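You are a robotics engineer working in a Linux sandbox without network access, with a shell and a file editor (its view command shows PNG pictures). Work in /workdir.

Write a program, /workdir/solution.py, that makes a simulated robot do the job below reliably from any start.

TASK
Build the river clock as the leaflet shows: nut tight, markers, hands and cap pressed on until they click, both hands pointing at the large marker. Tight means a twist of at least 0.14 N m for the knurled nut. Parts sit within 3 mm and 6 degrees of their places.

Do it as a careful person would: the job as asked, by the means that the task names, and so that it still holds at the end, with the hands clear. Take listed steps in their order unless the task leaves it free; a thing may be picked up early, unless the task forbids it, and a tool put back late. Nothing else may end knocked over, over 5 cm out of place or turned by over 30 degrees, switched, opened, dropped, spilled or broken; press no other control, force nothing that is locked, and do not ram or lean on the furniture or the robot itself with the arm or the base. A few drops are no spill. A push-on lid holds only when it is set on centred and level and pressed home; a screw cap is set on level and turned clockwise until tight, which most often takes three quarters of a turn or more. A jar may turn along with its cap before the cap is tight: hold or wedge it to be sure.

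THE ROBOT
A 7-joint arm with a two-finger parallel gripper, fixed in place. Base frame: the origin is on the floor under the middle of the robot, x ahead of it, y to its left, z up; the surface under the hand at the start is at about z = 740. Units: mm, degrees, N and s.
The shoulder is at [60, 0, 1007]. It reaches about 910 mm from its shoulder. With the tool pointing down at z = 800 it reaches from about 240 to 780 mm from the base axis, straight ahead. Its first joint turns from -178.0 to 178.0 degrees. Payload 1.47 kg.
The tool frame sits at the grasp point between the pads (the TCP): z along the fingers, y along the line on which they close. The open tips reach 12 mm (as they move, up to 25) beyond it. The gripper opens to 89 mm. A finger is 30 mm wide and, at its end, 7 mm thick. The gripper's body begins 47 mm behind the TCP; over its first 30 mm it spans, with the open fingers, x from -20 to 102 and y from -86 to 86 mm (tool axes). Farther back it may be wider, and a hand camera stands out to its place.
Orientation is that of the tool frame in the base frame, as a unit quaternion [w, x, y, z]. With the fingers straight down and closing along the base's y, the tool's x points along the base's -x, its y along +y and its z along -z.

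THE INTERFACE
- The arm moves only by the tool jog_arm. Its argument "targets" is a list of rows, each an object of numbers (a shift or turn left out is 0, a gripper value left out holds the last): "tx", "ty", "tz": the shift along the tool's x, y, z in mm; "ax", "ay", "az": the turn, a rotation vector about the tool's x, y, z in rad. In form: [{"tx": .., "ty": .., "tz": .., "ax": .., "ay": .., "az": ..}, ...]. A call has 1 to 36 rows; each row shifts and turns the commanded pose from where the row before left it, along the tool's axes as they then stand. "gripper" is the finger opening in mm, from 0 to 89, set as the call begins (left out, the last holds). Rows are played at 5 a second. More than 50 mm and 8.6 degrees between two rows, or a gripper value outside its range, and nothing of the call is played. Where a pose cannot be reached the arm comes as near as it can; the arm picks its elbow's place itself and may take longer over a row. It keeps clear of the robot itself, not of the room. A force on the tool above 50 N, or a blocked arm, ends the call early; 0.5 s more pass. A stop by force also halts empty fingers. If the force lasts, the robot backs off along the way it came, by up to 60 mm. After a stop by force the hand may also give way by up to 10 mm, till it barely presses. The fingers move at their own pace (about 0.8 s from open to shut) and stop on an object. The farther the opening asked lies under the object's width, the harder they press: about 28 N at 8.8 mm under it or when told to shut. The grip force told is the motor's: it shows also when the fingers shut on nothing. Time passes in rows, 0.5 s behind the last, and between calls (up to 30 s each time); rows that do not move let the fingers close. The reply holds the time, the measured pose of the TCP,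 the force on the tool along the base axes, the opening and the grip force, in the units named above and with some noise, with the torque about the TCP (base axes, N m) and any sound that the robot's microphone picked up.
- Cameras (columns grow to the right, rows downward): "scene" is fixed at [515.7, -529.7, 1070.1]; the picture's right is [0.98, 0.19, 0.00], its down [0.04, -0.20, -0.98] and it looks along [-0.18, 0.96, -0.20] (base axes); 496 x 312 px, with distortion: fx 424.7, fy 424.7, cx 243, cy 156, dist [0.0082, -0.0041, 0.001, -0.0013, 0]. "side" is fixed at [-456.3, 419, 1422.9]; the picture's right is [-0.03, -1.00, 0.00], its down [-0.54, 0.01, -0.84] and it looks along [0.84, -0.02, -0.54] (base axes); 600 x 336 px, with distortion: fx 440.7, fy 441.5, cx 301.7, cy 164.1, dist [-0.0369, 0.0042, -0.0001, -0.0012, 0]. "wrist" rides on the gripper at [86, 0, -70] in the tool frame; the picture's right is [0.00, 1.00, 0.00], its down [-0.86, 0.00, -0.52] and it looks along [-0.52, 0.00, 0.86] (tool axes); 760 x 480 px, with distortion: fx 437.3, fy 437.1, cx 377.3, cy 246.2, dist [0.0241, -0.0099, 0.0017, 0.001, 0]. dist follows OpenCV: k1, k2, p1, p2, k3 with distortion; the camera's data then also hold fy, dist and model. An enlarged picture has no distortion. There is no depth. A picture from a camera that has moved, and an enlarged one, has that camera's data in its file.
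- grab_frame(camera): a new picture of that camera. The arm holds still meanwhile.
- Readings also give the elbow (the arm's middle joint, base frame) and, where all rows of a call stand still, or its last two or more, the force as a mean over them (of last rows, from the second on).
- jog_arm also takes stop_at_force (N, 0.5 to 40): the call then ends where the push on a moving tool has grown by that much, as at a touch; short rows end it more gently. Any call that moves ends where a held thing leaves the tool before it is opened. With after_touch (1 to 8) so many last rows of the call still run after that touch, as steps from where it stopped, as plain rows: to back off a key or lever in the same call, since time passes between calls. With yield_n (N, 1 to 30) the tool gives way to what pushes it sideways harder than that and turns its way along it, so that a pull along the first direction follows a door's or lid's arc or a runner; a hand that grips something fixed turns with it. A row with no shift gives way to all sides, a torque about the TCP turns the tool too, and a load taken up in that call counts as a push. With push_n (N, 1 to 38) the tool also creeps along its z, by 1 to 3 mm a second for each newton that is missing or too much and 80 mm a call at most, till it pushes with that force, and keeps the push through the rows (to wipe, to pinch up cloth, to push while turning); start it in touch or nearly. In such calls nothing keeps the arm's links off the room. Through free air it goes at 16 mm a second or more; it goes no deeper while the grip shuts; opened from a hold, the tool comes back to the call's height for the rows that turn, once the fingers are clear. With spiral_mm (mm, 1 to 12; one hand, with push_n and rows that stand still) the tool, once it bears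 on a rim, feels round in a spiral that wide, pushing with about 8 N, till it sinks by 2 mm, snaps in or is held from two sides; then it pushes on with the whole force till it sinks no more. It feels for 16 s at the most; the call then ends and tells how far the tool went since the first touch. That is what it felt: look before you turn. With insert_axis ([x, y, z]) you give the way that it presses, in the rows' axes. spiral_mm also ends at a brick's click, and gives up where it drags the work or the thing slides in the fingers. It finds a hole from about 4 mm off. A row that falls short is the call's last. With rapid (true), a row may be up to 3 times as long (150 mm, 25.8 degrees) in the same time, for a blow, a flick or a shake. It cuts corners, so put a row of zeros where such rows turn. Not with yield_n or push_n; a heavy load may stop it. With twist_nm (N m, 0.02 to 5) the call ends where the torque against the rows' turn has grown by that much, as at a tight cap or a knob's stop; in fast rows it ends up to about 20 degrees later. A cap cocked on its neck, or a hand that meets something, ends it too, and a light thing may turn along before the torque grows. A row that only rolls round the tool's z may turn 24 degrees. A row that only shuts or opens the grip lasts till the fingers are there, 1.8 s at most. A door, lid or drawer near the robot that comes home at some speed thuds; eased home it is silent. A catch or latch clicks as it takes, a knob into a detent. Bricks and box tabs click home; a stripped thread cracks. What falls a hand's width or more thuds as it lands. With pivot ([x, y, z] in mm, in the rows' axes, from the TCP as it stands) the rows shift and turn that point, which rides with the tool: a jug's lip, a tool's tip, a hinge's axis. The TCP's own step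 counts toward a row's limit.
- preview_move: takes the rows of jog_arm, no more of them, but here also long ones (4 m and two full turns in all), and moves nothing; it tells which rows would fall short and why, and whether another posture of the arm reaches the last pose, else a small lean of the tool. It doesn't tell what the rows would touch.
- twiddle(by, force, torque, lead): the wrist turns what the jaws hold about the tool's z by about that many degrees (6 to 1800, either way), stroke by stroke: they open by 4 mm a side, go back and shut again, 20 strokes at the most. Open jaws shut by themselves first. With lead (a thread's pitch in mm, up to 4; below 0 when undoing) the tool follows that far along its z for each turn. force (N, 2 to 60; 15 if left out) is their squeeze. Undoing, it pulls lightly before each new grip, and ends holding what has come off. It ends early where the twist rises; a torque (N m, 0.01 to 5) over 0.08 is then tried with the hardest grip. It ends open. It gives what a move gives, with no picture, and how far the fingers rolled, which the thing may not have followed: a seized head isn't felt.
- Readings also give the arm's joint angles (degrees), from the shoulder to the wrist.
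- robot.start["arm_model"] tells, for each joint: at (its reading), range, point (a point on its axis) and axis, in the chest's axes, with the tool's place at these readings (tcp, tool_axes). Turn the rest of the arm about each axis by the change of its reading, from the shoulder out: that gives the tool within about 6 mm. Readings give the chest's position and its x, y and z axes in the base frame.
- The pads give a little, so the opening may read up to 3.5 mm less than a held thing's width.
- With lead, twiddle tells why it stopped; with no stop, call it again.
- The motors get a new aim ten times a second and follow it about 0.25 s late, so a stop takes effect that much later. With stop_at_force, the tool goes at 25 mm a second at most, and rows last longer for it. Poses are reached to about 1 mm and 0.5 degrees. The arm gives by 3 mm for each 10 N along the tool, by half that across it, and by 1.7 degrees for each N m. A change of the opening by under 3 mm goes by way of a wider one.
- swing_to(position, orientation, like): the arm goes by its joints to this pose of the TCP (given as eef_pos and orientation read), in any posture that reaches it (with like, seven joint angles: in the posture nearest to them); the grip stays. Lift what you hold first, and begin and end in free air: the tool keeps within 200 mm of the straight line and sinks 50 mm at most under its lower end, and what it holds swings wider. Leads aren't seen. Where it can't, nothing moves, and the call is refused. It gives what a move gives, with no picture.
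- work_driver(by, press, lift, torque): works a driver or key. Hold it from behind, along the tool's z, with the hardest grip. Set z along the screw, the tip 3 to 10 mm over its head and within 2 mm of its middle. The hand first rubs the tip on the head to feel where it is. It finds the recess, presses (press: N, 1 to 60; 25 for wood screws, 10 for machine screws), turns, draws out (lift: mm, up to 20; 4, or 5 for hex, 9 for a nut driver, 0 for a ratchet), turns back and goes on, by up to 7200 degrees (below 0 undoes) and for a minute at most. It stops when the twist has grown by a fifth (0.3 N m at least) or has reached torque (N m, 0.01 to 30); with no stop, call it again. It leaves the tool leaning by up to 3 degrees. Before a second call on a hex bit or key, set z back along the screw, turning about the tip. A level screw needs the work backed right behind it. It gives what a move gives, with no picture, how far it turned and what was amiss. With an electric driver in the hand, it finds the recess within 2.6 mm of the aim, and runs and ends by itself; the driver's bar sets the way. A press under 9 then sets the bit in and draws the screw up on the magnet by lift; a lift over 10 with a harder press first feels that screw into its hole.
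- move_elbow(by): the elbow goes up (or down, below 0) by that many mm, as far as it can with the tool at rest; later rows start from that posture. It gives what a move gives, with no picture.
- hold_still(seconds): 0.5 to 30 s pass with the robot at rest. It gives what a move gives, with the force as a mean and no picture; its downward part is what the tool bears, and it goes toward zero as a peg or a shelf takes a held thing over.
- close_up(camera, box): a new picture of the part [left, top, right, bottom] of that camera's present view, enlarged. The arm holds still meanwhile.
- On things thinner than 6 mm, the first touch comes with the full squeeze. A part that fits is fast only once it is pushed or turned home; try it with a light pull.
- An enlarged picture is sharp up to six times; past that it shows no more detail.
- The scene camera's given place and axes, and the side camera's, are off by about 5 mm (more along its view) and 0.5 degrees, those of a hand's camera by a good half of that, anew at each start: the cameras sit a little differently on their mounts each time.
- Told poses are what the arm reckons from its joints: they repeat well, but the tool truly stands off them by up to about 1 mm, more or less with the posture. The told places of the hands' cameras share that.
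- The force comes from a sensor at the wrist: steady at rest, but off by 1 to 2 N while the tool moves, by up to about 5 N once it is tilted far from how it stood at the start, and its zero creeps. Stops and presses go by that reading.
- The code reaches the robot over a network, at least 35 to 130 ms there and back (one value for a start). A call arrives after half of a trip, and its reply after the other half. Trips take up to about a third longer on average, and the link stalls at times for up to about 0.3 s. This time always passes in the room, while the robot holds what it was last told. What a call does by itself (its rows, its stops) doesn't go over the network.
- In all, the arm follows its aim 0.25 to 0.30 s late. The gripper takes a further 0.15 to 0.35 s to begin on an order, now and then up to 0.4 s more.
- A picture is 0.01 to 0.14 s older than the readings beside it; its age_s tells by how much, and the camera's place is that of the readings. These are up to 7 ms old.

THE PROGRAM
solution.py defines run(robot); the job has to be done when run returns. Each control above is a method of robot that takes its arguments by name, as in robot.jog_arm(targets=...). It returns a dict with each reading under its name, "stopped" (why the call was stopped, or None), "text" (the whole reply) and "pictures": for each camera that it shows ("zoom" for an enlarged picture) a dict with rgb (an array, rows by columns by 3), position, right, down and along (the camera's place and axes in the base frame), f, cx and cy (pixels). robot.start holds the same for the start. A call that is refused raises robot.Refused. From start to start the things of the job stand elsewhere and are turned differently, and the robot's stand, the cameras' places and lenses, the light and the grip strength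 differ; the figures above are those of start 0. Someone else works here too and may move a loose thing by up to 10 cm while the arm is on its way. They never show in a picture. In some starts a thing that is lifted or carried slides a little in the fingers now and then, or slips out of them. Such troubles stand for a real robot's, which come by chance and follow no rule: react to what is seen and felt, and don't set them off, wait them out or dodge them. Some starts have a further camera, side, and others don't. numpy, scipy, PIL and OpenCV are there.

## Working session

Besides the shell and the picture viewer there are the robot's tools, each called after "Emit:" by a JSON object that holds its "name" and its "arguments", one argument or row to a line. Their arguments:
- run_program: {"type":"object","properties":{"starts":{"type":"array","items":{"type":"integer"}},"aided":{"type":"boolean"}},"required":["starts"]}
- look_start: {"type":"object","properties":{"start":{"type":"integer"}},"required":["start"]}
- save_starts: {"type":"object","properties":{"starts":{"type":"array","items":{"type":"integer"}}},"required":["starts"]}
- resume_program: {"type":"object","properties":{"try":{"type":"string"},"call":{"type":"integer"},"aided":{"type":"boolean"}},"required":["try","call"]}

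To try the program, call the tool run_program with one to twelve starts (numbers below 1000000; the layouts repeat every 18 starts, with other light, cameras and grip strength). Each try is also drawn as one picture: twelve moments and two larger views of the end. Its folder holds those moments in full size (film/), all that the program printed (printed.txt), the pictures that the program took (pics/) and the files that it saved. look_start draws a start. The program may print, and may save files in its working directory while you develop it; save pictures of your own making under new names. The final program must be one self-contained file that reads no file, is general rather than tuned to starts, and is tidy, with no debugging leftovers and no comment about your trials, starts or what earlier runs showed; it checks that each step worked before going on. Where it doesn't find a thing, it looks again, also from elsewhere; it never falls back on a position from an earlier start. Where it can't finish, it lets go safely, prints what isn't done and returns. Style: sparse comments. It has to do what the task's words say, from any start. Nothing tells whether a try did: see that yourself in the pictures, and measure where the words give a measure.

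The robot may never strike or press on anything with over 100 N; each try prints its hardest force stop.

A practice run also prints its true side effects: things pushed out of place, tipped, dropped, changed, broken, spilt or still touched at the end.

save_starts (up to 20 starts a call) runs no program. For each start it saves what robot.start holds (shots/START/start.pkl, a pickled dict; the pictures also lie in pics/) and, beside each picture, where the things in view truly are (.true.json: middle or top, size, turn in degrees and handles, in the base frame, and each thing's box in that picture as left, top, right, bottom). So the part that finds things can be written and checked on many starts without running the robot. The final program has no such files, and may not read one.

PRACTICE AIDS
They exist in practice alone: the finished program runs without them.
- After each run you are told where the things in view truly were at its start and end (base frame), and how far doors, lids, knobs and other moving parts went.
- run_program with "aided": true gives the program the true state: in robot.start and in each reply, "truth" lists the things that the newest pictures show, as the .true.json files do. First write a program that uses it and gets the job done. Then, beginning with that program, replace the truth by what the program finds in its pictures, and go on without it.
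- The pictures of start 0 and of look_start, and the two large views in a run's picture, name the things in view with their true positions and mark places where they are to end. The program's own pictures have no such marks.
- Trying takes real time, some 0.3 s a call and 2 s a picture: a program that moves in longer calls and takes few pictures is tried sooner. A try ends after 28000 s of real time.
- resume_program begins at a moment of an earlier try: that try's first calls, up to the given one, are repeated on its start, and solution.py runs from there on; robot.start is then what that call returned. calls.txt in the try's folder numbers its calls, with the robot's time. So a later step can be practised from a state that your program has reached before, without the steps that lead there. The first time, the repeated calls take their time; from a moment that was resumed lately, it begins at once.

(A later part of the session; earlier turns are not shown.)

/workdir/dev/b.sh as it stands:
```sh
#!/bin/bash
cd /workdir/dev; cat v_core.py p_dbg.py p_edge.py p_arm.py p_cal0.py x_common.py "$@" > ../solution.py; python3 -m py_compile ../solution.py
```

```bash
cd /workdir/src; ls -la; wc -l *.py; cat b.sh; cat l.sh
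```

```text
total 252
drwxr-xr-x 2 agent agent  4096 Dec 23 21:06 .
drwxr-xr-x 9 agent agent  4096 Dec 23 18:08 ..
-rw-r--r-- 1 agent agent  3029 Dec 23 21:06 a_core.py
-rwxr-xr-x 1 agent agent   182 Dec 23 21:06 b.sh
-rw-r--r-- 1 agent agent  4583 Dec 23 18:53 b_edge.py
-rw-r--r-- 1 agent agent  6700 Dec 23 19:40 c_map.py
-rw-r--r-- 1 agent agent 10908 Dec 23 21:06 d_parts.py
-rw-r--r-- 1 agent agent  9607 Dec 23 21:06 e_arm.py
-rw-r--r-- 1 agent agent   787 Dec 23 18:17 ed.py
-rw-r--r-- 1 agent agent 17338 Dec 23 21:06 f_bench.py
-rw-r--r-- 1 agent agent  5722 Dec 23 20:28 g_face.py
-rw-r--r-- 1 agent agent 13830 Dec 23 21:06 h_hand.py
-rw-r--r-- 1 agent agent 17876 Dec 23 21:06 h_job.py
-rwxr-xr-x 1 agent agent    92 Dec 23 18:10 l.sh
-rw-r--r-- 1 agent agent  2262 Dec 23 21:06 lab.py
-rw-r--r-- 1 agent agent   947 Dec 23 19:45 o1.txt
-rw-r--r-- 1 agent agent   710 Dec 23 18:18 o2.txt
-rw-r--r-- 1 agent agent   733 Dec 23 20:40 q.py
-rw-r--r-- 1 agent agent   616 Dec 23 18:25 show.py
-rw-r--r-- 1 agent agent   518 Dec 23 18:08 t1.py
-rw-r--r-- 1 agent agent  1539 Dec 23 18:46 t10.py
-rw-r--r-- 1 agent agent   430 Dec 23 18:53 t11.py
-rw-r--r-- 1 agent agent   612 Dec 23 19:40 t12.py
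-rw-r--r-- 1 agent agent  1150 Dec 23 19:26 t13.py
-rw-r--r-- 1 agent agent   405 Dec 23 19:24 t14.py
-rw-r--r-- 1 agent agent  1278 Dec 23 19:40 t15.py
-rw-r--r-- 1 agent agent   822 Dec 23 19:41 t16.py
-rw-r--r-- 1 agent agent  1026 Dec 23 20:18 t17.py
-rw-r--r-- 1 agent agent   652 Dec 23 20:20 t18.py
-rw-r--r-- 1 agent agent  1168 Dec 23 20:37 t19.py
-rw-r--r-- 1 agent agent  1067 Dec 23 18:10 t2.py
-rw-r--r-- 1 agent agent   861 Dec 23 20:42 t20.py
-rw-r--r-- 1 agent agent   499 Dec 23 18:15 t3.py
-rw-r--r-- 1 agent agent   864 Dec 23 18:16 t4.py
-rw-r--r-- 1 agent agent   345 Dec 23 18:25 t5.py
-rw-r--r-- 1 agent agent   900 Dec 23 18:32 t6.py
-rw-r--r-- 1 agent agent  1218 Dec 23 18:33 t7.py
-rw-r--r-- 1 agent agent   877 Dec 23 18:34 t8.py
-rw-r--r-- 1 agent agent  1676 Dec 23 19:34 t9.py
-rw-r--r-- 1 agent agent   899 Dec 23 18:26 x1.py
-rw-r--r-- 1 agent agent  2989 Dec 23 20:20 x2.py
-rw-r--r-- 1 agent agent  6391 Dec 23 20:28 z_dbg.py
-rw-r--r-- 1 agent agent    61 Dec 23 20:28 z_face.py
-rw-r--r-- 1 agent agent  1429 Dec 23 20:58 z_nut.py
    95 a_core.py
    96 b_edge.py
   163 c_map.py
   220 d_parts.py
   203 e_arm.py
    10 ed.py
   307 f_bench.py
    90 g_face.py
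   261 h_hand.py
   360 h_job.py
    39 lab.py
    13 q.py
    11 show.py
    12 t1.py
    30 t10.py
     7 t11.py
    10 t12.py
    16 t13.py
     9 t14.py
    18 t15.py
    13 t16.py
    17 t17.py
    16 t18.py
    19 t19.py
    15 t2.py
    12 t20.py
     8 t3.py
    15 t4.py
     6 t5.py
    14 t6.py
    17 t7.py
    15 t8.py
    27 t9.py
    14 x1.py
    42 x2.py
    83 z_dbg.py
     2 z_face.py
    29 z_nut.py
  2334 total
#!/bin/bash
cd /workdir/src; cat a_core.py b_edge.py c_map.py d_parts.py e_arm.py f_bench.py g_face.py h_hand.py h_job.py "$@" > ../solution.py; python3 -m py_compile ../solution.py
#!/bin/bash
cd /workdir; d=$(ls -d runs/* | tail -1); echo $d; cut -c1-${1:-200} $d/log.txt
```

```bash
cd /workdir/src; cat a_core.py b_edge.py c_map.py
```

```text
"""Builds the river clock: movement, face, washer, nut, markers, hour hand, minute hand, cap."""
import math
from collections import namedtuple
from functools import partial
from itertools import islice, product

import cv2
import numpy as np
from scipy import ndimage
from scipy.optimize import least_squares
from scipy.spatial.transform import Rotation

UP = np.array([0., 0., 1.])
TABLE = 740.


class Trouble(Exception):
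    pass


def rot(axis, deg):
    return Rotation.from_rotvec(np.asarray(axis, float) * math.radians(deg)).as_matrix()


def rot_z(deg):
    return rot(UP, deg)


def heading(deg):
    return np.array([math.cos(math.radians(deg)), math.sin(math.radians(deg)), 0.])


def bearing(v):
    return math.degrees(math.atan2(v[1], v[0]))


def wrap(deg, period=360.):
    return (deg + period / 2) % period - period / 2


def unit(v):
    return v / np.linalg.norm(v, axis=-1, keepdims=True)


def apart(a, b):
    return np.linalg.norm((a - b)[..., :2], axis=-1)


def at_height(point, z):
    return np.array([point[0], point[1], z], float)


def ramp(values, low, high):
    return np.clip((values - low) / (high - low), 0, 1)


class View:
    """A picture with its camera; mount is the correction of the camera's place (mm) and turn (degrees)."""

    def __init__(self, pic, tool, mount):
        self.rgb = np.ascontiguousarray(pic['rgb'], np.float32)
        self.tone = cv2.GaussianBlur(np.log(self.rgb + 20), (0, 0), .8)
        self.told = (np.array(pic['position'], float),
                     Rotation.from_matrix(np.array([pic['right'], pic['down'], pic['along']], float).T).as_matrix())
        self.f = np.array([pic['f'], pic.get('fy', pic['f'])], float)
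        self.c = np.array([pic['cx'], pic['cy']], float)
        self.dist = np.array(pic.get('dist', [0] * 5), float)
        self.size = np.array(self.rgb.shape[1::-1])
        self.tool = tool
        self.correct(mount)

    def correct(self, mount):
        pos, axes = self.told
        self.pos = pos + axes @ mount[:3]
        self.axes = axes @ rot(mount[3:], 1)

    def project(self, points):
        q = (np.asarray(points) - self.pos) @ self.axes
        depth = np.maximum(q[..., 2], 1.)
        x, y = np.clip(q[..., 0] / depth, -1.6, 1.6), np.clip(q[..., 1] / depth, -1.6, 1.6)
        k1, k2, p1, p2, k3 = self.dist
        r2 = x * x + y * y
        gain = 1 + r2 * (k1 + r2 * (k2 + r2 * k3))
        return self.c + self.f * np.stack([x * gain + 2 * p1 * x * y + p2 * (r2 + 2 * x * x),
                                           y * gain + 2 * p2 * x * y + p1 * (r2 + 2 * y * y)], -1)

    def scale(self, point):
        return self.f[0] / max((point - self.pos) @ self.axes[:, 2], 1.)

    def inside(self, pixels, margin=0.):
        return np.all((pixels >= margin) & (pixels <= self.size - 1 - margin), axis=-1)

    def sample(self, pixels, image):
        pixels = np.asarray(pixels, np.float32)
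        return cv2.remap(image, pixels[..., 0], pixels[..., 1], cv2.INTER_LINEAR, borderMode=cv2.BORDER_REPLICATE)


# Edge models are rows of a point and the edge's direction there.

def line(a, b, spacing):
    a, b = np.array(a, float), np.array(b, float)
    n = max(2, int(np.linalg.norm(b - a) / spacing))
    return np.hstack([a + (b - a) * ((np.arange(n) + .5) / n)[:, None], np.tile(unit(b - a), (n, 1))])


def chain(corners, z, spacing):
    return np.vstack([line((*a, z), (*b, z), spacing) for a, b in zip(corners, corners[1:])])


def ring(radius, z, spacing=.7, centre=(0., 0.)):
    a = np.linspace(0, 2 * np.pi, max(10, int(6 * radius / spacing)), endpoint=False)
    c, s = np.cos(a), np.sin(a)
    return np.stack([centre[0] + radius * c, centre[1] + radius * s, 0 * a + z, -s, c, 0 * a], 1)


def placed(edges, pos, axes):
    return np.hstack([edges[:, :3] @ axes.T + pos, edges[:, 3:] @ axes.T])


def turned(sections, extra=(), spacing=.7):
    """The edges that an eye sees of a part made of (radius, bottom, top) cylinders."""
    def model(eye):
        edges = list(extra)
        for radius, low, high in sections:
            edges += [ring(radius, z, spacing) for z in (low, high)]
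            if math.hypot(*eye[:2]) > 2 * radius:
                for side in (-1, 1):
                    foot = radius * heading(bearing(eye) + side * math.degrees(math.acos(radius / math.hypot(*eye[:2]))))
                    edges.append(line(foot + low * UP, foot + high * UP, spacing))
        edges = np.vstack(edges)
        points = edges[:, :3]
        rays = eye - points + 1e-6
        nearest = -(points[:, :2] * rays[:, :2]).sum(1) / (rays[:, :2] ** 2).sum(1)
        seen = np.ones(len(edges), bool)
        for radius, low, high in sections:
            ends = np.sort([(z - points[:, 2]) / rays[:, 2] for z in (low + .05, high - .05)], axis=0).clip(0, 1)
            closest = points + np.clip(nearest, *ends)[:, None] * rays
            seen &= (ends[1] <= ends[0]) | (np.hypot(*closest[:, :2].T) > radius - .01)
        return edges[seen]
    return model


def find_edges(view, edges, reach):
    """For each model point: the picture's edge across it, the normal there and the edge's strength."""
    pixels = view.project(edges[:, :3])
    along = view.project(edges[:, :3] + .2 * edges[:, 3:]) - pixels + 1e-9
    normals = unit(along[:, ::-1] * [1, -1])
    span = max(reach * view.scale(edges[:, :3].mean(0)), 1.5)
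    steps = np.arange(-math.ceil(2 * span) - 4, math.ceil(2 * span) + 5) / 2
    strip = view.sample(pixels[:, None] + steps[:, None] * normals[:, None], view.tone)
    strength = np.linalg.norm(ndimage.gaussian_filter1d(strip, 1.5, axis=1, order=1), axis=2)
    peak = (strength >= np.roll(strength, 1, 1)) & (strength > np.roll(strength, -1, 1)) & (np.abs(steps) <= span)
    best = np.clip(np.argmax(peak * np.sqrt(strength) * np.exp(-(steps / span) ** 2), 1), 1, len(steps) - 2)
    rows = np.arange(len(edges))
    low, top, high = (strength[rows, best + k] for k in (-1, 0, 1))
    offset = steps[best] + .25 * np.clip((high - low) / np.maximum(2 * top - low - high, 1e-9), -1, 1)
    return pixels + offset[:, None] * normals, normals, top * peak[rows, best] * view.inside(pixels, 3)


Fit = namedtuple('Fit', 'pos axes share')


def fit_edges(views, model, pos, axes, spread, reaches=(2.5, 1.2, .6, .4), frame=np.eye(3)):
    """Shift and turn a model, by about spread (mm and degrees along frame), onto the edges in the pictures."""
    spread = np.array(spread, float)
    free = np.eye(6)[spread > 0] * spread

    def pose(x):
        change = x @ free
        return pos + frame @ change[:3], rot(frame @ change[3:], 1) @ axes

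    x = np.zeros(len(free))
    for reach in reaches:
        p, r = pose(x)
        marks = []
        for view in views:
            edges = model((view.pos - p) @ r)
            found, normals, strength = find_edges(view, placed(edges, p, r), reach)
            weight = np.sqrt(np.minimum(strength / (np.percentile(strength, 60) + 1e-6), 1))
            marks.append((view, edges[:, :3], found, normals / view.scale(p), weight, strength))

        def offsets(y):
            q, s = pose(y)
            return np.concatenate([((v.project(e @ s.T + q) - f) * n).sum(1) for v, e, f, n, _, _ in marks])

        weights = np.concatenate([m[4] for m in marks])
        x = least_squares(lambda y: np.r_[offsets(y) * weights, y * reach / 4], x, loss='cauchy', f_scale=reach / 4, max_nfev=8).x
    strength = np.concatenate([m[5] for m in marks])
    grain = max(.25, .7 / views[0].scale(pos))
    good = (np.abs(offsets(x)) < grain) * ramp(strength, .004, .012)
    return Fit(*pose(x), float(good.mean()))


def tip_reach(width):
    return math.sqrt(55. ** 2 - (width / 2 - 9) ** 2) - 30.


def clear_of_fingers(view):
    mask = np.ones(view.rgb.shape[:2], np.uint8)
    pos, axes, width = view.tool
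    for side in (-1, 1):
        for thickness, start in ((8, 1), (15, -10), (22, -36)):
            corners = np.array([(x, side * (width / 2 + y), tip_reach(width) + z)
                                for x in (-15.5, 15.5) for y in (-1, thickness) for z in (start, -60)])
            cv2.fillConvexPoly(mask, cv2.convexHull(view.project(pos + corners @ axes.T).astype(np.int32)), 0)
    return cv2.erode(mask, np.ones((7, 7), np.uint8)).astype(np.float32)


def bench_colour(view):
    """Logarithm of the commonest warm colour in the picture."""
    logs = np.log(cv2.GaussianBlur(view.rgb, (0, 0), 1.5)[::4, ::4].reshape(-1, 3) + 4)
    logs = logs[logs[:, 0] - logs[:, 2] >= min(.3, np.percentile(logs[:, 0] - logs[:, 2], 90))]
    colour = np.median(logs, 0)
    for _ in range(4):
        off = logs - colour
        off = np.abs(off - .7 * off.mean(1, keepdims=True)).max(1)
        colour = np.median(logs[off <= max(.09, off.min())], 0)
    if colour[0] > math.log(252):
        colour[0] = max(colour[0], colour[1] + .28)
    return colour


def tints(view, colour):
    """Brightness, green over red and blue over green against the bench, and what is burnt out."""
    rgb = cv2.GaussianBlur(view.rgb, (0, 0), .8)
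    (r, g, b), burnt = np.moveaxis(np.log(rgb + 4) - colour.astype(np.float32), 2, 0), ramp(rgb, 244, 252)
    # A burnt-out channel is taken to be as strong as it would be on wood.
    g = g + burnt[..., 1] * np.maximum(b - .07 - g, 0)
    r = r + burnt[..., 0] * np.maximum(g - .11 * ramp(g, .15, .35) - r, 0)
    return np.dstack([(r + g + b) / 3, g - r, b - g, burnt[..., 2]])


def light(t):
    return t[..., 0]


def bench(t):
    return ramp(np.hypot(t[..., 1], .6 * t[..., 2]), .08, .04)


def pale(t):
    return ramp(t[..., 1], .025, .06) * ramp(t[..., 2], .3, .2) * ramp(t[..., 0], .03, .22)


def walnut(t):
    return ramp(t[..., 2] - t[..., 1], .08, .13) * ramp(t[..., 1], .15, .08)


def grey(t):
    return ramp(t[..., 1], .1, .18) * ramp(t[..., 2], .1, .22) * ramp(t[..., 2], .75, .55)


def black(t):
    return grey(t) * ramp(t[..., 0], .25, .05)


def white(t):
    return np.max([grey(t) * ramp(t[..., 0], 0., .25), ramp(t[..., 0], .55, .7), t[..., 3]], 0)


def red(t):
    return ramp(t[..., 1], -.14, -.25)


def blue(t):
    return ramp(t[..., 1] + t[..., 2], .8, 1.05) * ramp(t[..., 1], .35, .55)


def brass(t):
    return ramp(t[..., 2], -.1, -.3)


def shiny(t):
    return np.maximum(brass(t), ramp(t[..., 1], .14, .22) * ramp(t[..., 0], .2, .4))


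def wooden(t):
    return np.maximum(bench(t), pale(t)) * (1 - shiny(t))


def box(x0, x1, y0, y1):
    return lambda x, y: (x >= x0) & (x <= x1) & (y >= y0) & (y <= y1)


def band(inner, outer, centres=((0., 0.),)):
    return lambda x, y: np.any([np.abs(np.hypot(x - c[0], y - c[1]) - (inner + outer) / 2) <= (outer - inner) / 2 for c in centres], 0)


def rim(x0, x1, y0, y1, gap, width):
    return lambda x, y: (box(x0 - gap - width, x1 + gap + width, y0 - gap - width, y1 + gap + width)(x, y)
                         & ~box(x0 - gap, x1 + gap, y0 - gap, y1 + gap)(x, y))


def grid(centre, half, step, z):
    x, y = np.meshgrid(*[np.arange(-half, half + step / 2, step)] * 2)
    return np.dstack([x + centre[0], y + centre[1], np.full_like(x, z, float)])


Pattern = namedtuple('Pattern', 'size period terms')


class Survey:
    """Pictures of the bench, laid onto level planes to search them for patterns of (colour, region, weight) terms."""

    def __init__(self, views, colour=None):
        self.views = views
        self.tints = [tints(v, bench_colour(v) if colour is None else colour) for v in views]
        self.clear = [clear_of_fingers(v) for v in views]

    def shares(self, colours, points):
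        """How much of each colour the points show, trusting steep views most."""
        total, sums = 1e-9, [0] * len(colours)
        for view, tint, clear in zip(self.views, self.tints, self.clear):
            pixels = view.project(points)
            weight = (view.sample(pixels, clear) > .99) * view.inside(pixels, 1) * unit(view.pos - points)[..., 2] ** 6
            sample = view.sample(pixels, tint)
            total, sums = total + weight, [s + colour(sample) * weight for s, colour in zip(sums, colours)]
        return [(s / total).astype(np.float32) for s in sums]

    def scores(self, pattern, points, yaws):
        step = points[0, 1, 0] - points[0, 0, 0]
        colours = list(dict.fromkeys(term[0] for term in pattern.terms))
        shares = self.shares(colours, points)
        x, y = np.meshgrid(*[np.arange(-round(pattern.size / step), round(pattern.size / step) + 1) * step] * 2)
        best, turn = np.full(points.shape[:2], -9.), np.zeros(points.shape[:2])
        for yaw in yaws:
            c, s, _ = heading(yaw)
            score = 0
            for share, colour in zip(shares, colours):
                masks = [(region(c * x + s * y, c * y - s * x), weight) for kind, region, weight in pattern.terms if kind is colour]
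                kernel = sum(mask * weight / max(mask.sum(), 1) for mask, weight in masks).astype(np.float32)
                score = score + cv2.filter2D(share, -1, kernel, borderType=cv2.BORDER_CONSTANT)
            best, turn = np.maximum(best, score), np.where(score > best, yaw, turn)
        return best, turn

    def near(self, pattern, centre, reach, step, yaws):
        """Score, place and yaw of the best match within reach of centre."""
        points = grid(centre, pattern.size + reach, step, centre[2])
        score, yaw = self.scores(pattern, points, yaws)
        at = np.unravel_index(np.argmax(np.where(apart(points, centre) <= reach, score, -9)), score.shape)
        return float(score[at]), points[at], float(yaw[at])

    def find(self, pattern, centre, reach, step):
        turn = min(pattern.period, math.degrees(1.5 * step / pattern.size))
        _, pos, yaw = self.near(pattern, centre, reach, step, np.arange(0, pattern.period, turn))
        return self.near(pattern, pos, 2.5 * step, step / 3, yaw + turn * np.linspace(-1, 1, 9))

    def peaks(self, pattern, points, allowed, least, spacing, most):
        """Scores and places of a round pattern, best first."""
        score, found = np.where(allowed, self.scores(pattern, points, [0])[0], -9), []
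        while score.max() > least and len(found) < most:
            found.append((score.max(), points[np.unravel_index(score.argmax(), score.shape)]))
            score[apart(points, found[-1][1]) < spacing] = -9
        return found
```

```bash
cd /workdir/src; cat d_parts.py e_arm.py
```

```text
DOTS = np.array([62 * heading(a) for a in (30, 60, 120, 150, 210, 240, 300, 330)])
REST_TURN = -12
CORNERS = ((1, 1), (-1, 1), (-1, -1), (1, -1))


def river(x, y):
    return (np.hypot(x, y) < 82) & (np.abs(y - 24.5 * np.sin(x / 39)) < 14)


def hand_pattern(tip):
    def body(x, y, grown=0):
        return band(0, 7 + grown)(x, y) | box(0, tip - 5 + 2 * grown, -3 - grown, 3 + grown)(x, y)
    return Pattern(tip + 14, 360, [(pale, band(3.5, 7), .45), (pale, box(8, tip - 12, -3, 3), .3), (pale, box(tip - 16, tip - 6, -2, 2), .25),
                                   (pale, lambda x, y: body(x, y, 8) & ~body(x, y, 4), -1.2),
                                   (pale, box(tip + 1, tip + 9, -2, 2), -.3), (brass, body, -.5)])


PATTERNS = {
    'jig': Pattern(150, 360, [(red, box(-38, 38, -88, -75), .4), (pale, box(-98, 98, -70, 98), .4), (bench, rim(-100, 100, -95, 100, 2, 10), .2)]),
    'leaflet': Pattern(252, 360, [(white, box(-208, 208, 1, 9), .45), (bench, box(-208, 208, -11, -2), .25),
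                                  (bench, lambda x, y: box(213, 250, -4, 5)(np.abs(x), y), .15),
                                  (white, lambda x, y: box(170, 208, 1, 9)(np.abs(x), y), .15)]),
    'face': Pattern(100, 360, [(blue, river, .5), (walnut, lambda x, y: (np.hypot(x, y) < 82) & (y > -72) & (np.abs(y) > 42), .5),
                               (walnut, lambda x, y: (np.hypot(x, y) < 96) & ((np.hypot(x, y) > 87) | (y < -76)), -.4)]),
    'dots': Pattern(72, 360, [(light, band(0, 2, DOTS), 1), (light, band(3.5, 6, DOTS), -1)]),
    'twelve': Pattern(86, 360, [(light, band(4.4, 5.5, [(0, 62)]), -1), (light, band(7, 9, [(0, 62)]), 1), (walnut, box(-18, 18, 76, 82), 1)]),
    'block': Pattern(115, 180, [(pale, box(-99, 99, -21, 21), 1), (pale, rim(-100, 100, -22, 22, 2, 10), -1.5)]),
    'movement': Pattern(62, 90, [(black, box(-27, 27, -27, 27), .6), (wooden, rim(-28, 28, -28, 28, 1, 7), .2),
                                 (wooden, rim(-28, 28, -28, 28, 8, 8), .2)]),
    'washer': Pattern(20, 1, [(grey, band(7.5, 11.5), 1), (grey, band(0, 3.5), -.4), (grey, band(15, 20), -.5), (wooden, band(15, 20), .2)]),
    'hub': Pattern(16, 1, [(pale, band(3.5, 6.5), 1), (pale, band(11, 15), -1.3), (brass, band(0, 7), -.5)]),
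    'hour hand': hand_pattern(38),
    'minute hand': hand_pattern(51),
}

SHAFT = [(5, 33, 43.5), (3, 45, 54), (2, 54, 63), (1.1, 63, 68)]
STACK = [(12.5, 32, 34), (11, 34, 43), (8, 45.7, 53.7), (7, 54.7, 62.7)]


def movement_edges(eye):
    """The shaft and the case's silhouette."""
    sides = [placed(line((28, -23, 0), (28, 23, 0), 1.), UP * (.7 if eye @ heading(a) > 28 else 17.), rot_z(a)) for a in (0, 90, 180, 270)]
    return turned(SHAFT, sides, .5)(eye)


def jig_edges(_):
    bracket = [(13.7, 29.7), (13.7, 37.7), (37.7, 37.7), (37.7, 13.7), (29.7, 13.7)]
    return np.vstack([chain([(a * x, b * y) for x, y in bracket], 6, 1.5) for a, b in CORNERS]
                     + [ring(7, 17.5, 1.5, (50 * a, 50 * b)) for a, b in CORNERS])


def blade(root, shoulder, tip):
    return chain([root, shoulder, (tip, 0), (shoulder[0], -shoulder[1]), (root[0], -root[1])], 2, 1.)


# tips: how far above the part's foot the finger tips take it.
Shape = namedtuple('Shape', 'width height tips sections edges')


def round_shape(height, tips, sections, *extra):
    return Shape(2 * max(s[0] for s in sections), height, tips, sections, turned(sections, extra))


SHAPES = {
    'movement': Shape(56, 18, 8, [], movement_edges),
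    'washer': round_shape(2, -4.5, [(12.5, 0, 2)], ring(5.5, 2)),
    'nut': round_shape(9, 2, [(11, 0, 9)], ring(5.2, 9)),
    'small marker': round_shape(17, 9, [(3.8, .5, 7), (6, 7, 16.1)], ring(5.2, 17)),
    'large marker': round_shape(17, 9, [(5.8, .5, 7), (8, 7, 16.1)], ring(7.2, 17)),
    'cap': round_shape(9, 1.5, [(6, 0, 7.7)], ring(4.85, 9), ring(6, 4.1), ring(1.4, 0)),
    'hour hand': round_shape(8, 1.5, [(8, 0, 7.9)], ring(3.3, 8), blade((8, 4), (26.6, 5), 38)),
    'minute hand': round_shape(8, 1.5, [(7, 0, 7.9)], ring(2.3, 8), blade((7, 2.9), (36, 3.4), 51)),
}
SHAPES['stud'] = SHAPES['large marker']
STUDS = ('small marker', 'large marker', 'cap')
HANDS = ('hour hand', 'minute hand')

# Obstacles are upright prisms: x, y, half length, half width, corner radius, height.
SOLIDS = {
    'jig': [(0, 3, 100, 97.5, 0, 0), (0, -81.5, 40, 6.5, 0, 27)] + [(50 * a, 50 * b, 0, 0, 7, 18) for a, b in CORNERS]
           + [(26 * a, 26 * b, 12, 12, 0, 6) for a, b in CORNERS],
    'leaflet': [(0, 99 + 3.4 * k, 211.5, 100 - 3.4 * k, 0, 13.4 * (k + 1)) for k in range(20)],
    'block': [(0, 0, 101, 23, 0, 17)],
    'rest': [(-40, 0, 8, 60, 0, 24), (40, 0, 8, 60, 0, 24), (0, 0, 32, 12, 0, 12)],
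    'face': [(0, 0, 0, 0, 85, 14)],
    'movement': [(0, 0, 28, 28, 0, 18), (0, 0, 0, 0, 6, 74)],
    'hour hand': [(0, 0, 0, 0, 8, 8), (21, 0, 17, 5, 0, 2)],
    'minute hand': [(0, 0, 0, 0, 7, 8), (27, 0, 24, 4, 0, 2)],
}


class Thing:
    """pos is the middle of the foot; the axes' z runs from foot to top and their x along a hand's blade."""

    def __init__(self, kind, pos, axes=np.eye(3)):
        self.kind, self.pos, self.axes = kind, np.array(pos, float), axes
        self.fitted = False

    @property
    def yaw(self):
        return bearing(self.axes[:, 0])

    @property
    def middle(self):
        return self.pos + self.axes[:, 2] * SHAPES[self.kind].height / 2

    @property
    def standing(self):
        return self.axes[2, 2] > .9

    @property
    def lies(self):
        return abs(self.axes[2, 2]) < .9

    @property
    def top(self):
        return self.middle[2] + (SHAPES[self.kind].width if self.lies else SHAPES[self.kind].height) / 2

    def spot(self, x, y, z=0.):
        return self.pos + self.axes @ [x, y, z]

    def solids(self):
        """Rows of x, y, yaw, half length, half width, corner radius, top."""
        if self.kind in SOLIDS:
            return [(*self.spot(x, y)[:2], self.yaw, *size, self.pos[2] + top) for x, y, *size, top in SOLIDS[self.kind]]
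        shape = SHAPES[self.kind]
        if not self.lies:
            return [(*self.middle[:2], 0, 0, 0, shape.width / 2, self.top)]
        return [(*self.middle[:2], bearing(self.axes[:, 2]), shape.height / 2, shape.width / 2, 0, self.top)]


def rest_of(face):
    return Thing('rest', at_height(face.pos, TABLE), rot_z(face.yaw + REST_TURN))


def gaps(things, points):
    """For each point and solid: the level distance between them, and how far the point lies under the solid's top."""
    x, y, yaw, length, width, radius, top = np.array([s for thing in things for s in thing.solids()]).T
    c, s = np.cos(np.radians(yaw)), np.sin(np.radians(yaw))
    dx, dy = points[:, :1] - x, points[:, 1:2] - y
    along, across = np.abs(c * dx + s * dy) - length, np.abs(c * dy - s * dx) - width
    distance = np.hypot(np.maximum(along, 0), np.maximum(across, 0)) + np.minimum(np.maximum(along, across), 0) - radius
    return distance, top - points[:, 2:]


def touches(thing, points, margin=10.):
    distance, depth = gaps([thing], points)
    return bool(((distance < margin) & (depth > -margin / 2)).any())


def shell(xs, ys, zs, step):
    points = np.stack(np.meshgrid(*[np.linspace(a, b, 1 + math.ceil((b - a) / step)) for a, b in (xs, ys, zs)]), -1).reshape(-1, 3)
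    return points[((points == points.min(0)) | (points == points.max(0))).any(1)]


BODY = np.vstack([shell((-20, 37), (-52, 52), (-150, -48), 21), shell((37, 110), (-45, 45), (-102, -62), 21),
                  shell((-56, -20), (-25, 25), (-124, -87), 25), shell((-45, 45), (-45, 45), (-300, -150), 45)])


def tool_points(width):
    tip = tip_reach(width)
    knuckle = min(52, 86 - width / 2)
    section = [(0, tip), (3.5, tip), (7, tip), (7, tip - 9), (14, tip - 10), (14, tip - 22), (14, tip - 35), (30, tip - 42),
               (knuckle, -44), (knuckle, -60)]
    return np.vstack([BODY, [(x, side * (width / 2 + y), z) for x in np.linspace(-15, 15, 7) for y, z in section for side in (-1, 1)]])


def brass_mask(view, place):
    """+1 on brass and -1 off it, at a quarter of the picture's size."""
    logs = np.log(cv2.GaussianBlur(view.rgb, (0, 0), 2)[::4, ::4] + 4)
    yellow = logs @ np.float32([.3, .7, -1])
    mask = ramp(yellow - np.median(yellow), .2, .5)
    reach = 2 * int(2 * view.scale(place)) + 1
    glare = ramp(logs[..., 1] - np.median(logs[..., 1]), .3, .5) * ramp(logs[..., 1], 5.1, 5.3)
    return 2 * np.maximum(mask, glare * cv2.dilate(mask, np.ones((reach, reach), np.uint8))) - 1


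def match_outline(views, masks, guess):
    """Shift a brass part to where its outline covers most brass; gives that area in mm2 and the outline's own."""
    places, covered, area = grid(guess.pos, 12, .5, guess.pos[2]), 0, 0
    for view, mask in zip(views, masks):
        outline, anchor = np.zeros((81, 81), np.uint8), view.project(guess.pos)
        for radius, low, high in SHAPES[guess.kind].sections:
            rims = placed(np.vstack([ring(radius, low), ring(radius, high)]), guess.pos, guess.axes)[:, :3]
            cv2.fillConvexPoly(outline, cv2.convexHull(((view.project(rims) - anchor) * 4 + 640).astype(np.int32)), 255, cv2.LINE_AA, 4)
        kernel = outline * np.float32(16 / 255 / view.scale(guess.pos) ** 2 / len(views))
        covered += view.sample(view.project(places) / 4, cv2.filter2D(mask, -1, kernel, borderType=cv2.BORDER_CONSTANT))
        area += kernel.sum()
    guess.pos = places[np.unravel_index(covered.argmax(), covered.shape)]
    return float(covered.max()), area


def lying(kind, middle, floor, yaw):
    shape = SHAPES[kind]
    axes = rot_z(yaw) @ rot([0, 1, 0], 90)
    return Thing(kind, at_height(middle, floor + shape.width / 2) - axes[:, 2] * shape.height / 2, axes)


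def identify(views, kinds, place, floors):
    """The brass part near the place, as it stands or lies, or None."""
    masks, matches = [brass_mask(v, place) for v in views], []
    for kind in kinds:
        for floor in floors:
            poses = [[Thing(kind, at_height(place, floor))]]
            if floor == max(floors):
                poses.append([lying(kind, place, floor, yaw) for yaw in range(0, 360, 15)])
                if kind != 'nut':
                    poses.append([Thing(kind, at_height(place, floor + SHAPES[kind].height), rot([1, 0, 0], 180))])
            matches += [max(((*match_outline(views, masks, g), g) for g in group), key=lambda m: m[0]) for group in poses]
    matches = sorted((m for m in matches if m[0] > .45 * m[1]), key=lambda m: -m[0])[:4]
    best, found = 1.3, None
    for covered, _, thing in matches:
        spread = [2, 2, .7, 0, 0, 8 if thing.lies else 0]
        thing.pos, thing.axes, share = fit_edges(views, SHAPES[thing.kind].edges, thing.pos, thing.axes, spread, (1.2, .6, .4))
        score = covered / matches[0][0] + share + .04 * thing.standing
        if score > best:
            best, found = score, thing
    return found


def upright(yaw, lean=0.):
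    """Tool pointing down with its camera toward yaw; lean swings the fingers toward that side."""
    return rot_z(yaw) @ np.diag([1., -1., -1.]) @ rot([0, 1, 0], lean)


def yaw_and_lean(axes):
    yaw = bearing(axes[:, 1]) + 90
    return yaw, math.degrees(math.atan2(axes[:, 2] @ heading(yaw), -axes[2, 2]))


def sideways(yaw, dip, side):
    """Tool pointing along yaw, dipped, closing up and down; camera on its left (side 1) or right."""
    z = heading(yaw) * math.cos(math.radians(dip)) - UP * math.sin(math.radians(dip))
    x = side * heading(yaw + 90)
    return np.array([x, np.cross(z, x), z]).T


class Kinematics:
    def __init__(self, start):
        model = start['arm_model']
        chest, origin = np.array(start['chest axes'], float).T, np.array(start['chest position'], float)
        self.zero, self.limits = np.array(model['at'], float), np.array(model['range'], float)
        self.points = np.array(model['point']) @ chest.T + origin
        self.axes = unit(np.array(model['axis']) @ chest.T)
        self.tcp = chest @ model['tcp'] + origin
        self.tool = Rotation.from_matrix(chest @ np.array(model['tool_axes']).T).as_matrix()
        self.cross = [np.cross(np.eye(3), a) for a in self.axes]
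        self.shoulder = self.points[1]

    def forward(self, joints):
        turn, shift, points, axes = np.eye(3), np.zeros(3), np.zeros((7, 3)), np.zeros((7, 3))
        for i, a in enumerate(np.radians(joints - self.zero)):
            points[i], axes[i], k = turn @ self.points[i] + shift, turn @ self.axes[i], self.cross[i]
            turn = turn @ (np.eye(3) + math.sin(a) * k + (1 - math.cos(a)) * k @ k)
            shift = points[i] - turn @ self.points[i]
        return turn @ self.tcp + shift, turn @ self.tool, points, axes

    def solve(self, pos, axes, seed):
        """Joint angles near the seed with the elbow up, or None."""
        joints = np.array(seed, float)
        for step in range(45):
            p, r, points, directions = self.forward(joints)
            error = np.r_[(pos - p) / 300, Rotation.from_matrix(axes @ r.T).as_rotvec()]
            if step > 8 and np.abs(error).max() < 1e-3:
                return joints
            jac = np.vstack([np.cross(directions, p - points).T / 300, directions.T])
            inverse = jac.T @ np.linalg.inv(jac @ jac.T + 1e-4 * np.eye(6))
            change = inverse @ error
            if step < 12:
                change -= (np.eye(7) - inverse @ jac)[2] * math.radians(joints[2]) * .7
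            change *= min(1., .4 / max(np.abs(change).max(), 1e-9))
            joints = np.clip(joints + np.degrees(change), self.limits[:, 0] + 6, self.limits[:, 1] - 6)
        return None

    def azimuth(self, pos):
        return bearing(pos - self.shoulder)

    def posture(self, pos, axes):
        azimuth = self.azimuth(pos - 200 * axes[:, 2])
        if abs(axes[2, 1]) < .5:
            return self.solve(pos, axes, [azimuth, 10, 0, 100, 0, 60, wrap(azimuth - yaw_and_lean(axes)[0])])
        across = wrap(bearing(axes[:, 2]) - azimuth)
        side = np.sign(np.cross(axes[:, 2], axes[:, 0])[2])
        return self.solve(pos, axes, [azimuth, 30, 0, 130, math.copysign(180 - abs(across), across), 75, 80 * side])

    def margin(self, poses):
        """How far the joints stay from their limits and from a stretched elbow along a path."""
        joints, least = self.posture(*poses[0]), 99
        for pose in poses[1:]:
            before, joints = joints, None if joints is None else self.solve(*pose, joints)
            if joints is None or np.abs(joints - before).max() > 45:
                return -1
            least = min(least, *(joints - self.limits[:, 0]), *(self.limits[:, 1] - joints), joints[3] - 30)
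        return least

    def reaches(self, pos, axes):
        return self.posture(pos + 20 * heading(self.azimuth(pos)), axes) is not None


class Arm:
    def __init__(self, robot):
        self.robot, self.kin = robot, Kinematics(robot.start)
        self.mount = np.zeros(6)
        self.sounds = ''
        self.read(robot.start)
        self.aim = self.pos, self.axes
        self.zero()
        self.lens = self.look()
        self.lens_place = (self.lens.pos - self.pos) @ self.axes, self.axes.T @ self.lens.axes

    def read(self, reply):
        w, x, y, z = reply['orientation']
        self.pos, self.axes = np.array(reply['eef_pos'], float), Rotation.from_quat([x, y, z, w]).as_matrix()
        self.force = np.array(reply.get('mean force', reply['wrist_force']), float)
        self.torque = np.array(reply['torque'], float)
        self.width, self.joints = reply['grip_width'], np.array(reply['joint angles'], float)
        self.sounds += str(reply.get('heard') or '')
        self.reply = reply

    def zero(self):
        """Count forces and sounds from now."""
        self.unloaded, self.sounds = (self.force, self.torque), ''

    @property
    def push(self):
        return self.force[2] - self.unloaded[0][2]

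    @property
    def twist(self):
        return self.torque[2] - self.unloaded[1][2]

    def snapped(self):
        return self.sounds.rfind('snap') > self.sounds.rfind('pop')

    def rows(self, poses, step, turn):
        rows, (p, r) = [], self.aim
        for pos, axes in poses:
            spin = Rotation.from_matrix(r.T @ axes).as_rotvec()
            n = max(1, math.ceil(max(np.linalg.norm(pos - p) / step, np.degrees(np.linalg.norm(spin)) / turn)))
            for _ in range(n):
                rows.append(dict(zip(('tx', 'ty', 'tz', 'ax', 'ay', 'az'), map(float, np.r_[(pos - p) @ r, spin] / n))))
                r = r @ Rotation.from_rotvec(spin / n).as_matrix()
            p = pos
        return rows, (np.array(p, float), r)

    def jog(self, poses, step=45., turn=8.5, rest=0, **options):
        """Straight lines through the poses; False if the arm stopped or fell short."""
        rows, self.aim = self.rows(poses, step, turn)
        rows += [{'tx': 0.}] * rest
        for first in range(0, len(rows), 36):
            self.read(self.robot.jog_arm(targets=rows[first:first + 36], **options))
            if self.reply['stopped'] or 'out of reach' in self.reply['text']:
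                self.aim = self.pos, self.axes
                return False
        return True

    def feel(self, poses, force, step=4., **options):
        """Go down through the poses until something lasting is in the way; gives how far short the tool stays."""
        self.zero()
        end = poses[-1][0][2]
        for _ in range(3):
            before = self.pos[2]
            ahead = [pose for pose in poses[:-1] if pose[0][2] < before] + poses[-1:]
            if (self.jog(ahead, step, stop_at_force=force, **options) or 'force' not in str(self.reply['stopped'])
                    or self.push > 1.5 or before - self.pos[2] < 1 or self.pos[2] < end + 3.5):
                break
        return self.pos[2] - end

    def can_follow(self, poses):
        reply = self.robot.preview_move(targets=self.rows(poses, 500, 90)[0])
        return 'every row is in reach' in reply['text']

    def roll(self, angle, lead=0., turn=24., **options):
        """Turn about the fingers, anticlockwise from above, following a thread of that pitch."""
        pos, axes = self.aim
        poses = [(pos - axes[:, 2] * lead * angle * s / 360, axes @ rot_z(-angle * s)) for s in np.linspace(0, 1, 1 + math.ceil(abs(angle) / 23.5))[1:]]
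        return self.jog(poses, turn=turn, **options)

    def true_up(self):
        """In free air: let the reckoned aim follow the readings, as the robot's own aim drifts from it."""
        pos, axes = self.aim
        self.aim = pos + .7 * (self.pos - pos), Rotation.from_rotvec(.4 * Rotation.from_matrix(self.axes @ axes.T).as_rotvec()).as_matrix() @ axes

    def move(self, pos, axes=None, **options):
        return self.jog([(np.array(pos, float), self.aim[1] if axes is None else axes)], **options)

    def rise(self, height, **options):
        return self.move(self.aim[0] + height * UP, **options)

    def grip(self, width, rest=1):
        self.jog([], rest=rest, gripper=float(np.clip(width, 0, 89)))
        return self.width

    def swing(self, pos, axes):
        joints = self.kin.posture(pos, axes)
        if joints is None:
            return False
        x, y, z, w = Rotation.from_matrix(axes).as_quat()
        try:
            self.read(self.robot.swing_to(position=[float(v) for v in pos], orientation=[float(v) for v in (w, x, y, z)],
                                          like=[float(v) for v in joints]))
        except self.robot.Refused:
            return False
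        self.aim = self.pos, self.axes
        return not self.reply['stopped']

    def look(self):
        return View(self.robot.grab_frame(camera='wrist')['pictures']['wrist'], (self.pos, self.axes, self.width), self.mount)

    def close_up(self, point, half):
        """Enlarged picture that holds a ball of that radius round the point."""
        lens = self.lens
        lens.told = self.pos + self.axes @ self.lens_place[0], self.axes @ self.lens_place[1]
        lens.correct(self.mount)
        span = np.minimum(np.array([lens.size[0] / lens.size[1], 1.]) * half * lens.scale(point), lens.size / 2)
        centre = np.clip(lens.project(point), span, lens.size - span)
        return self.enlarge(centre, span)

    def enlarge(self, centre, span):
        reply = self.robot.close_up(camera='wrist', box=[int(round(v)) for v in np.r_[centre - span, centre + span]])
        return View(reply['pictures']['zoom'], (self.pos, self.axes, self.width), self.mount)
```

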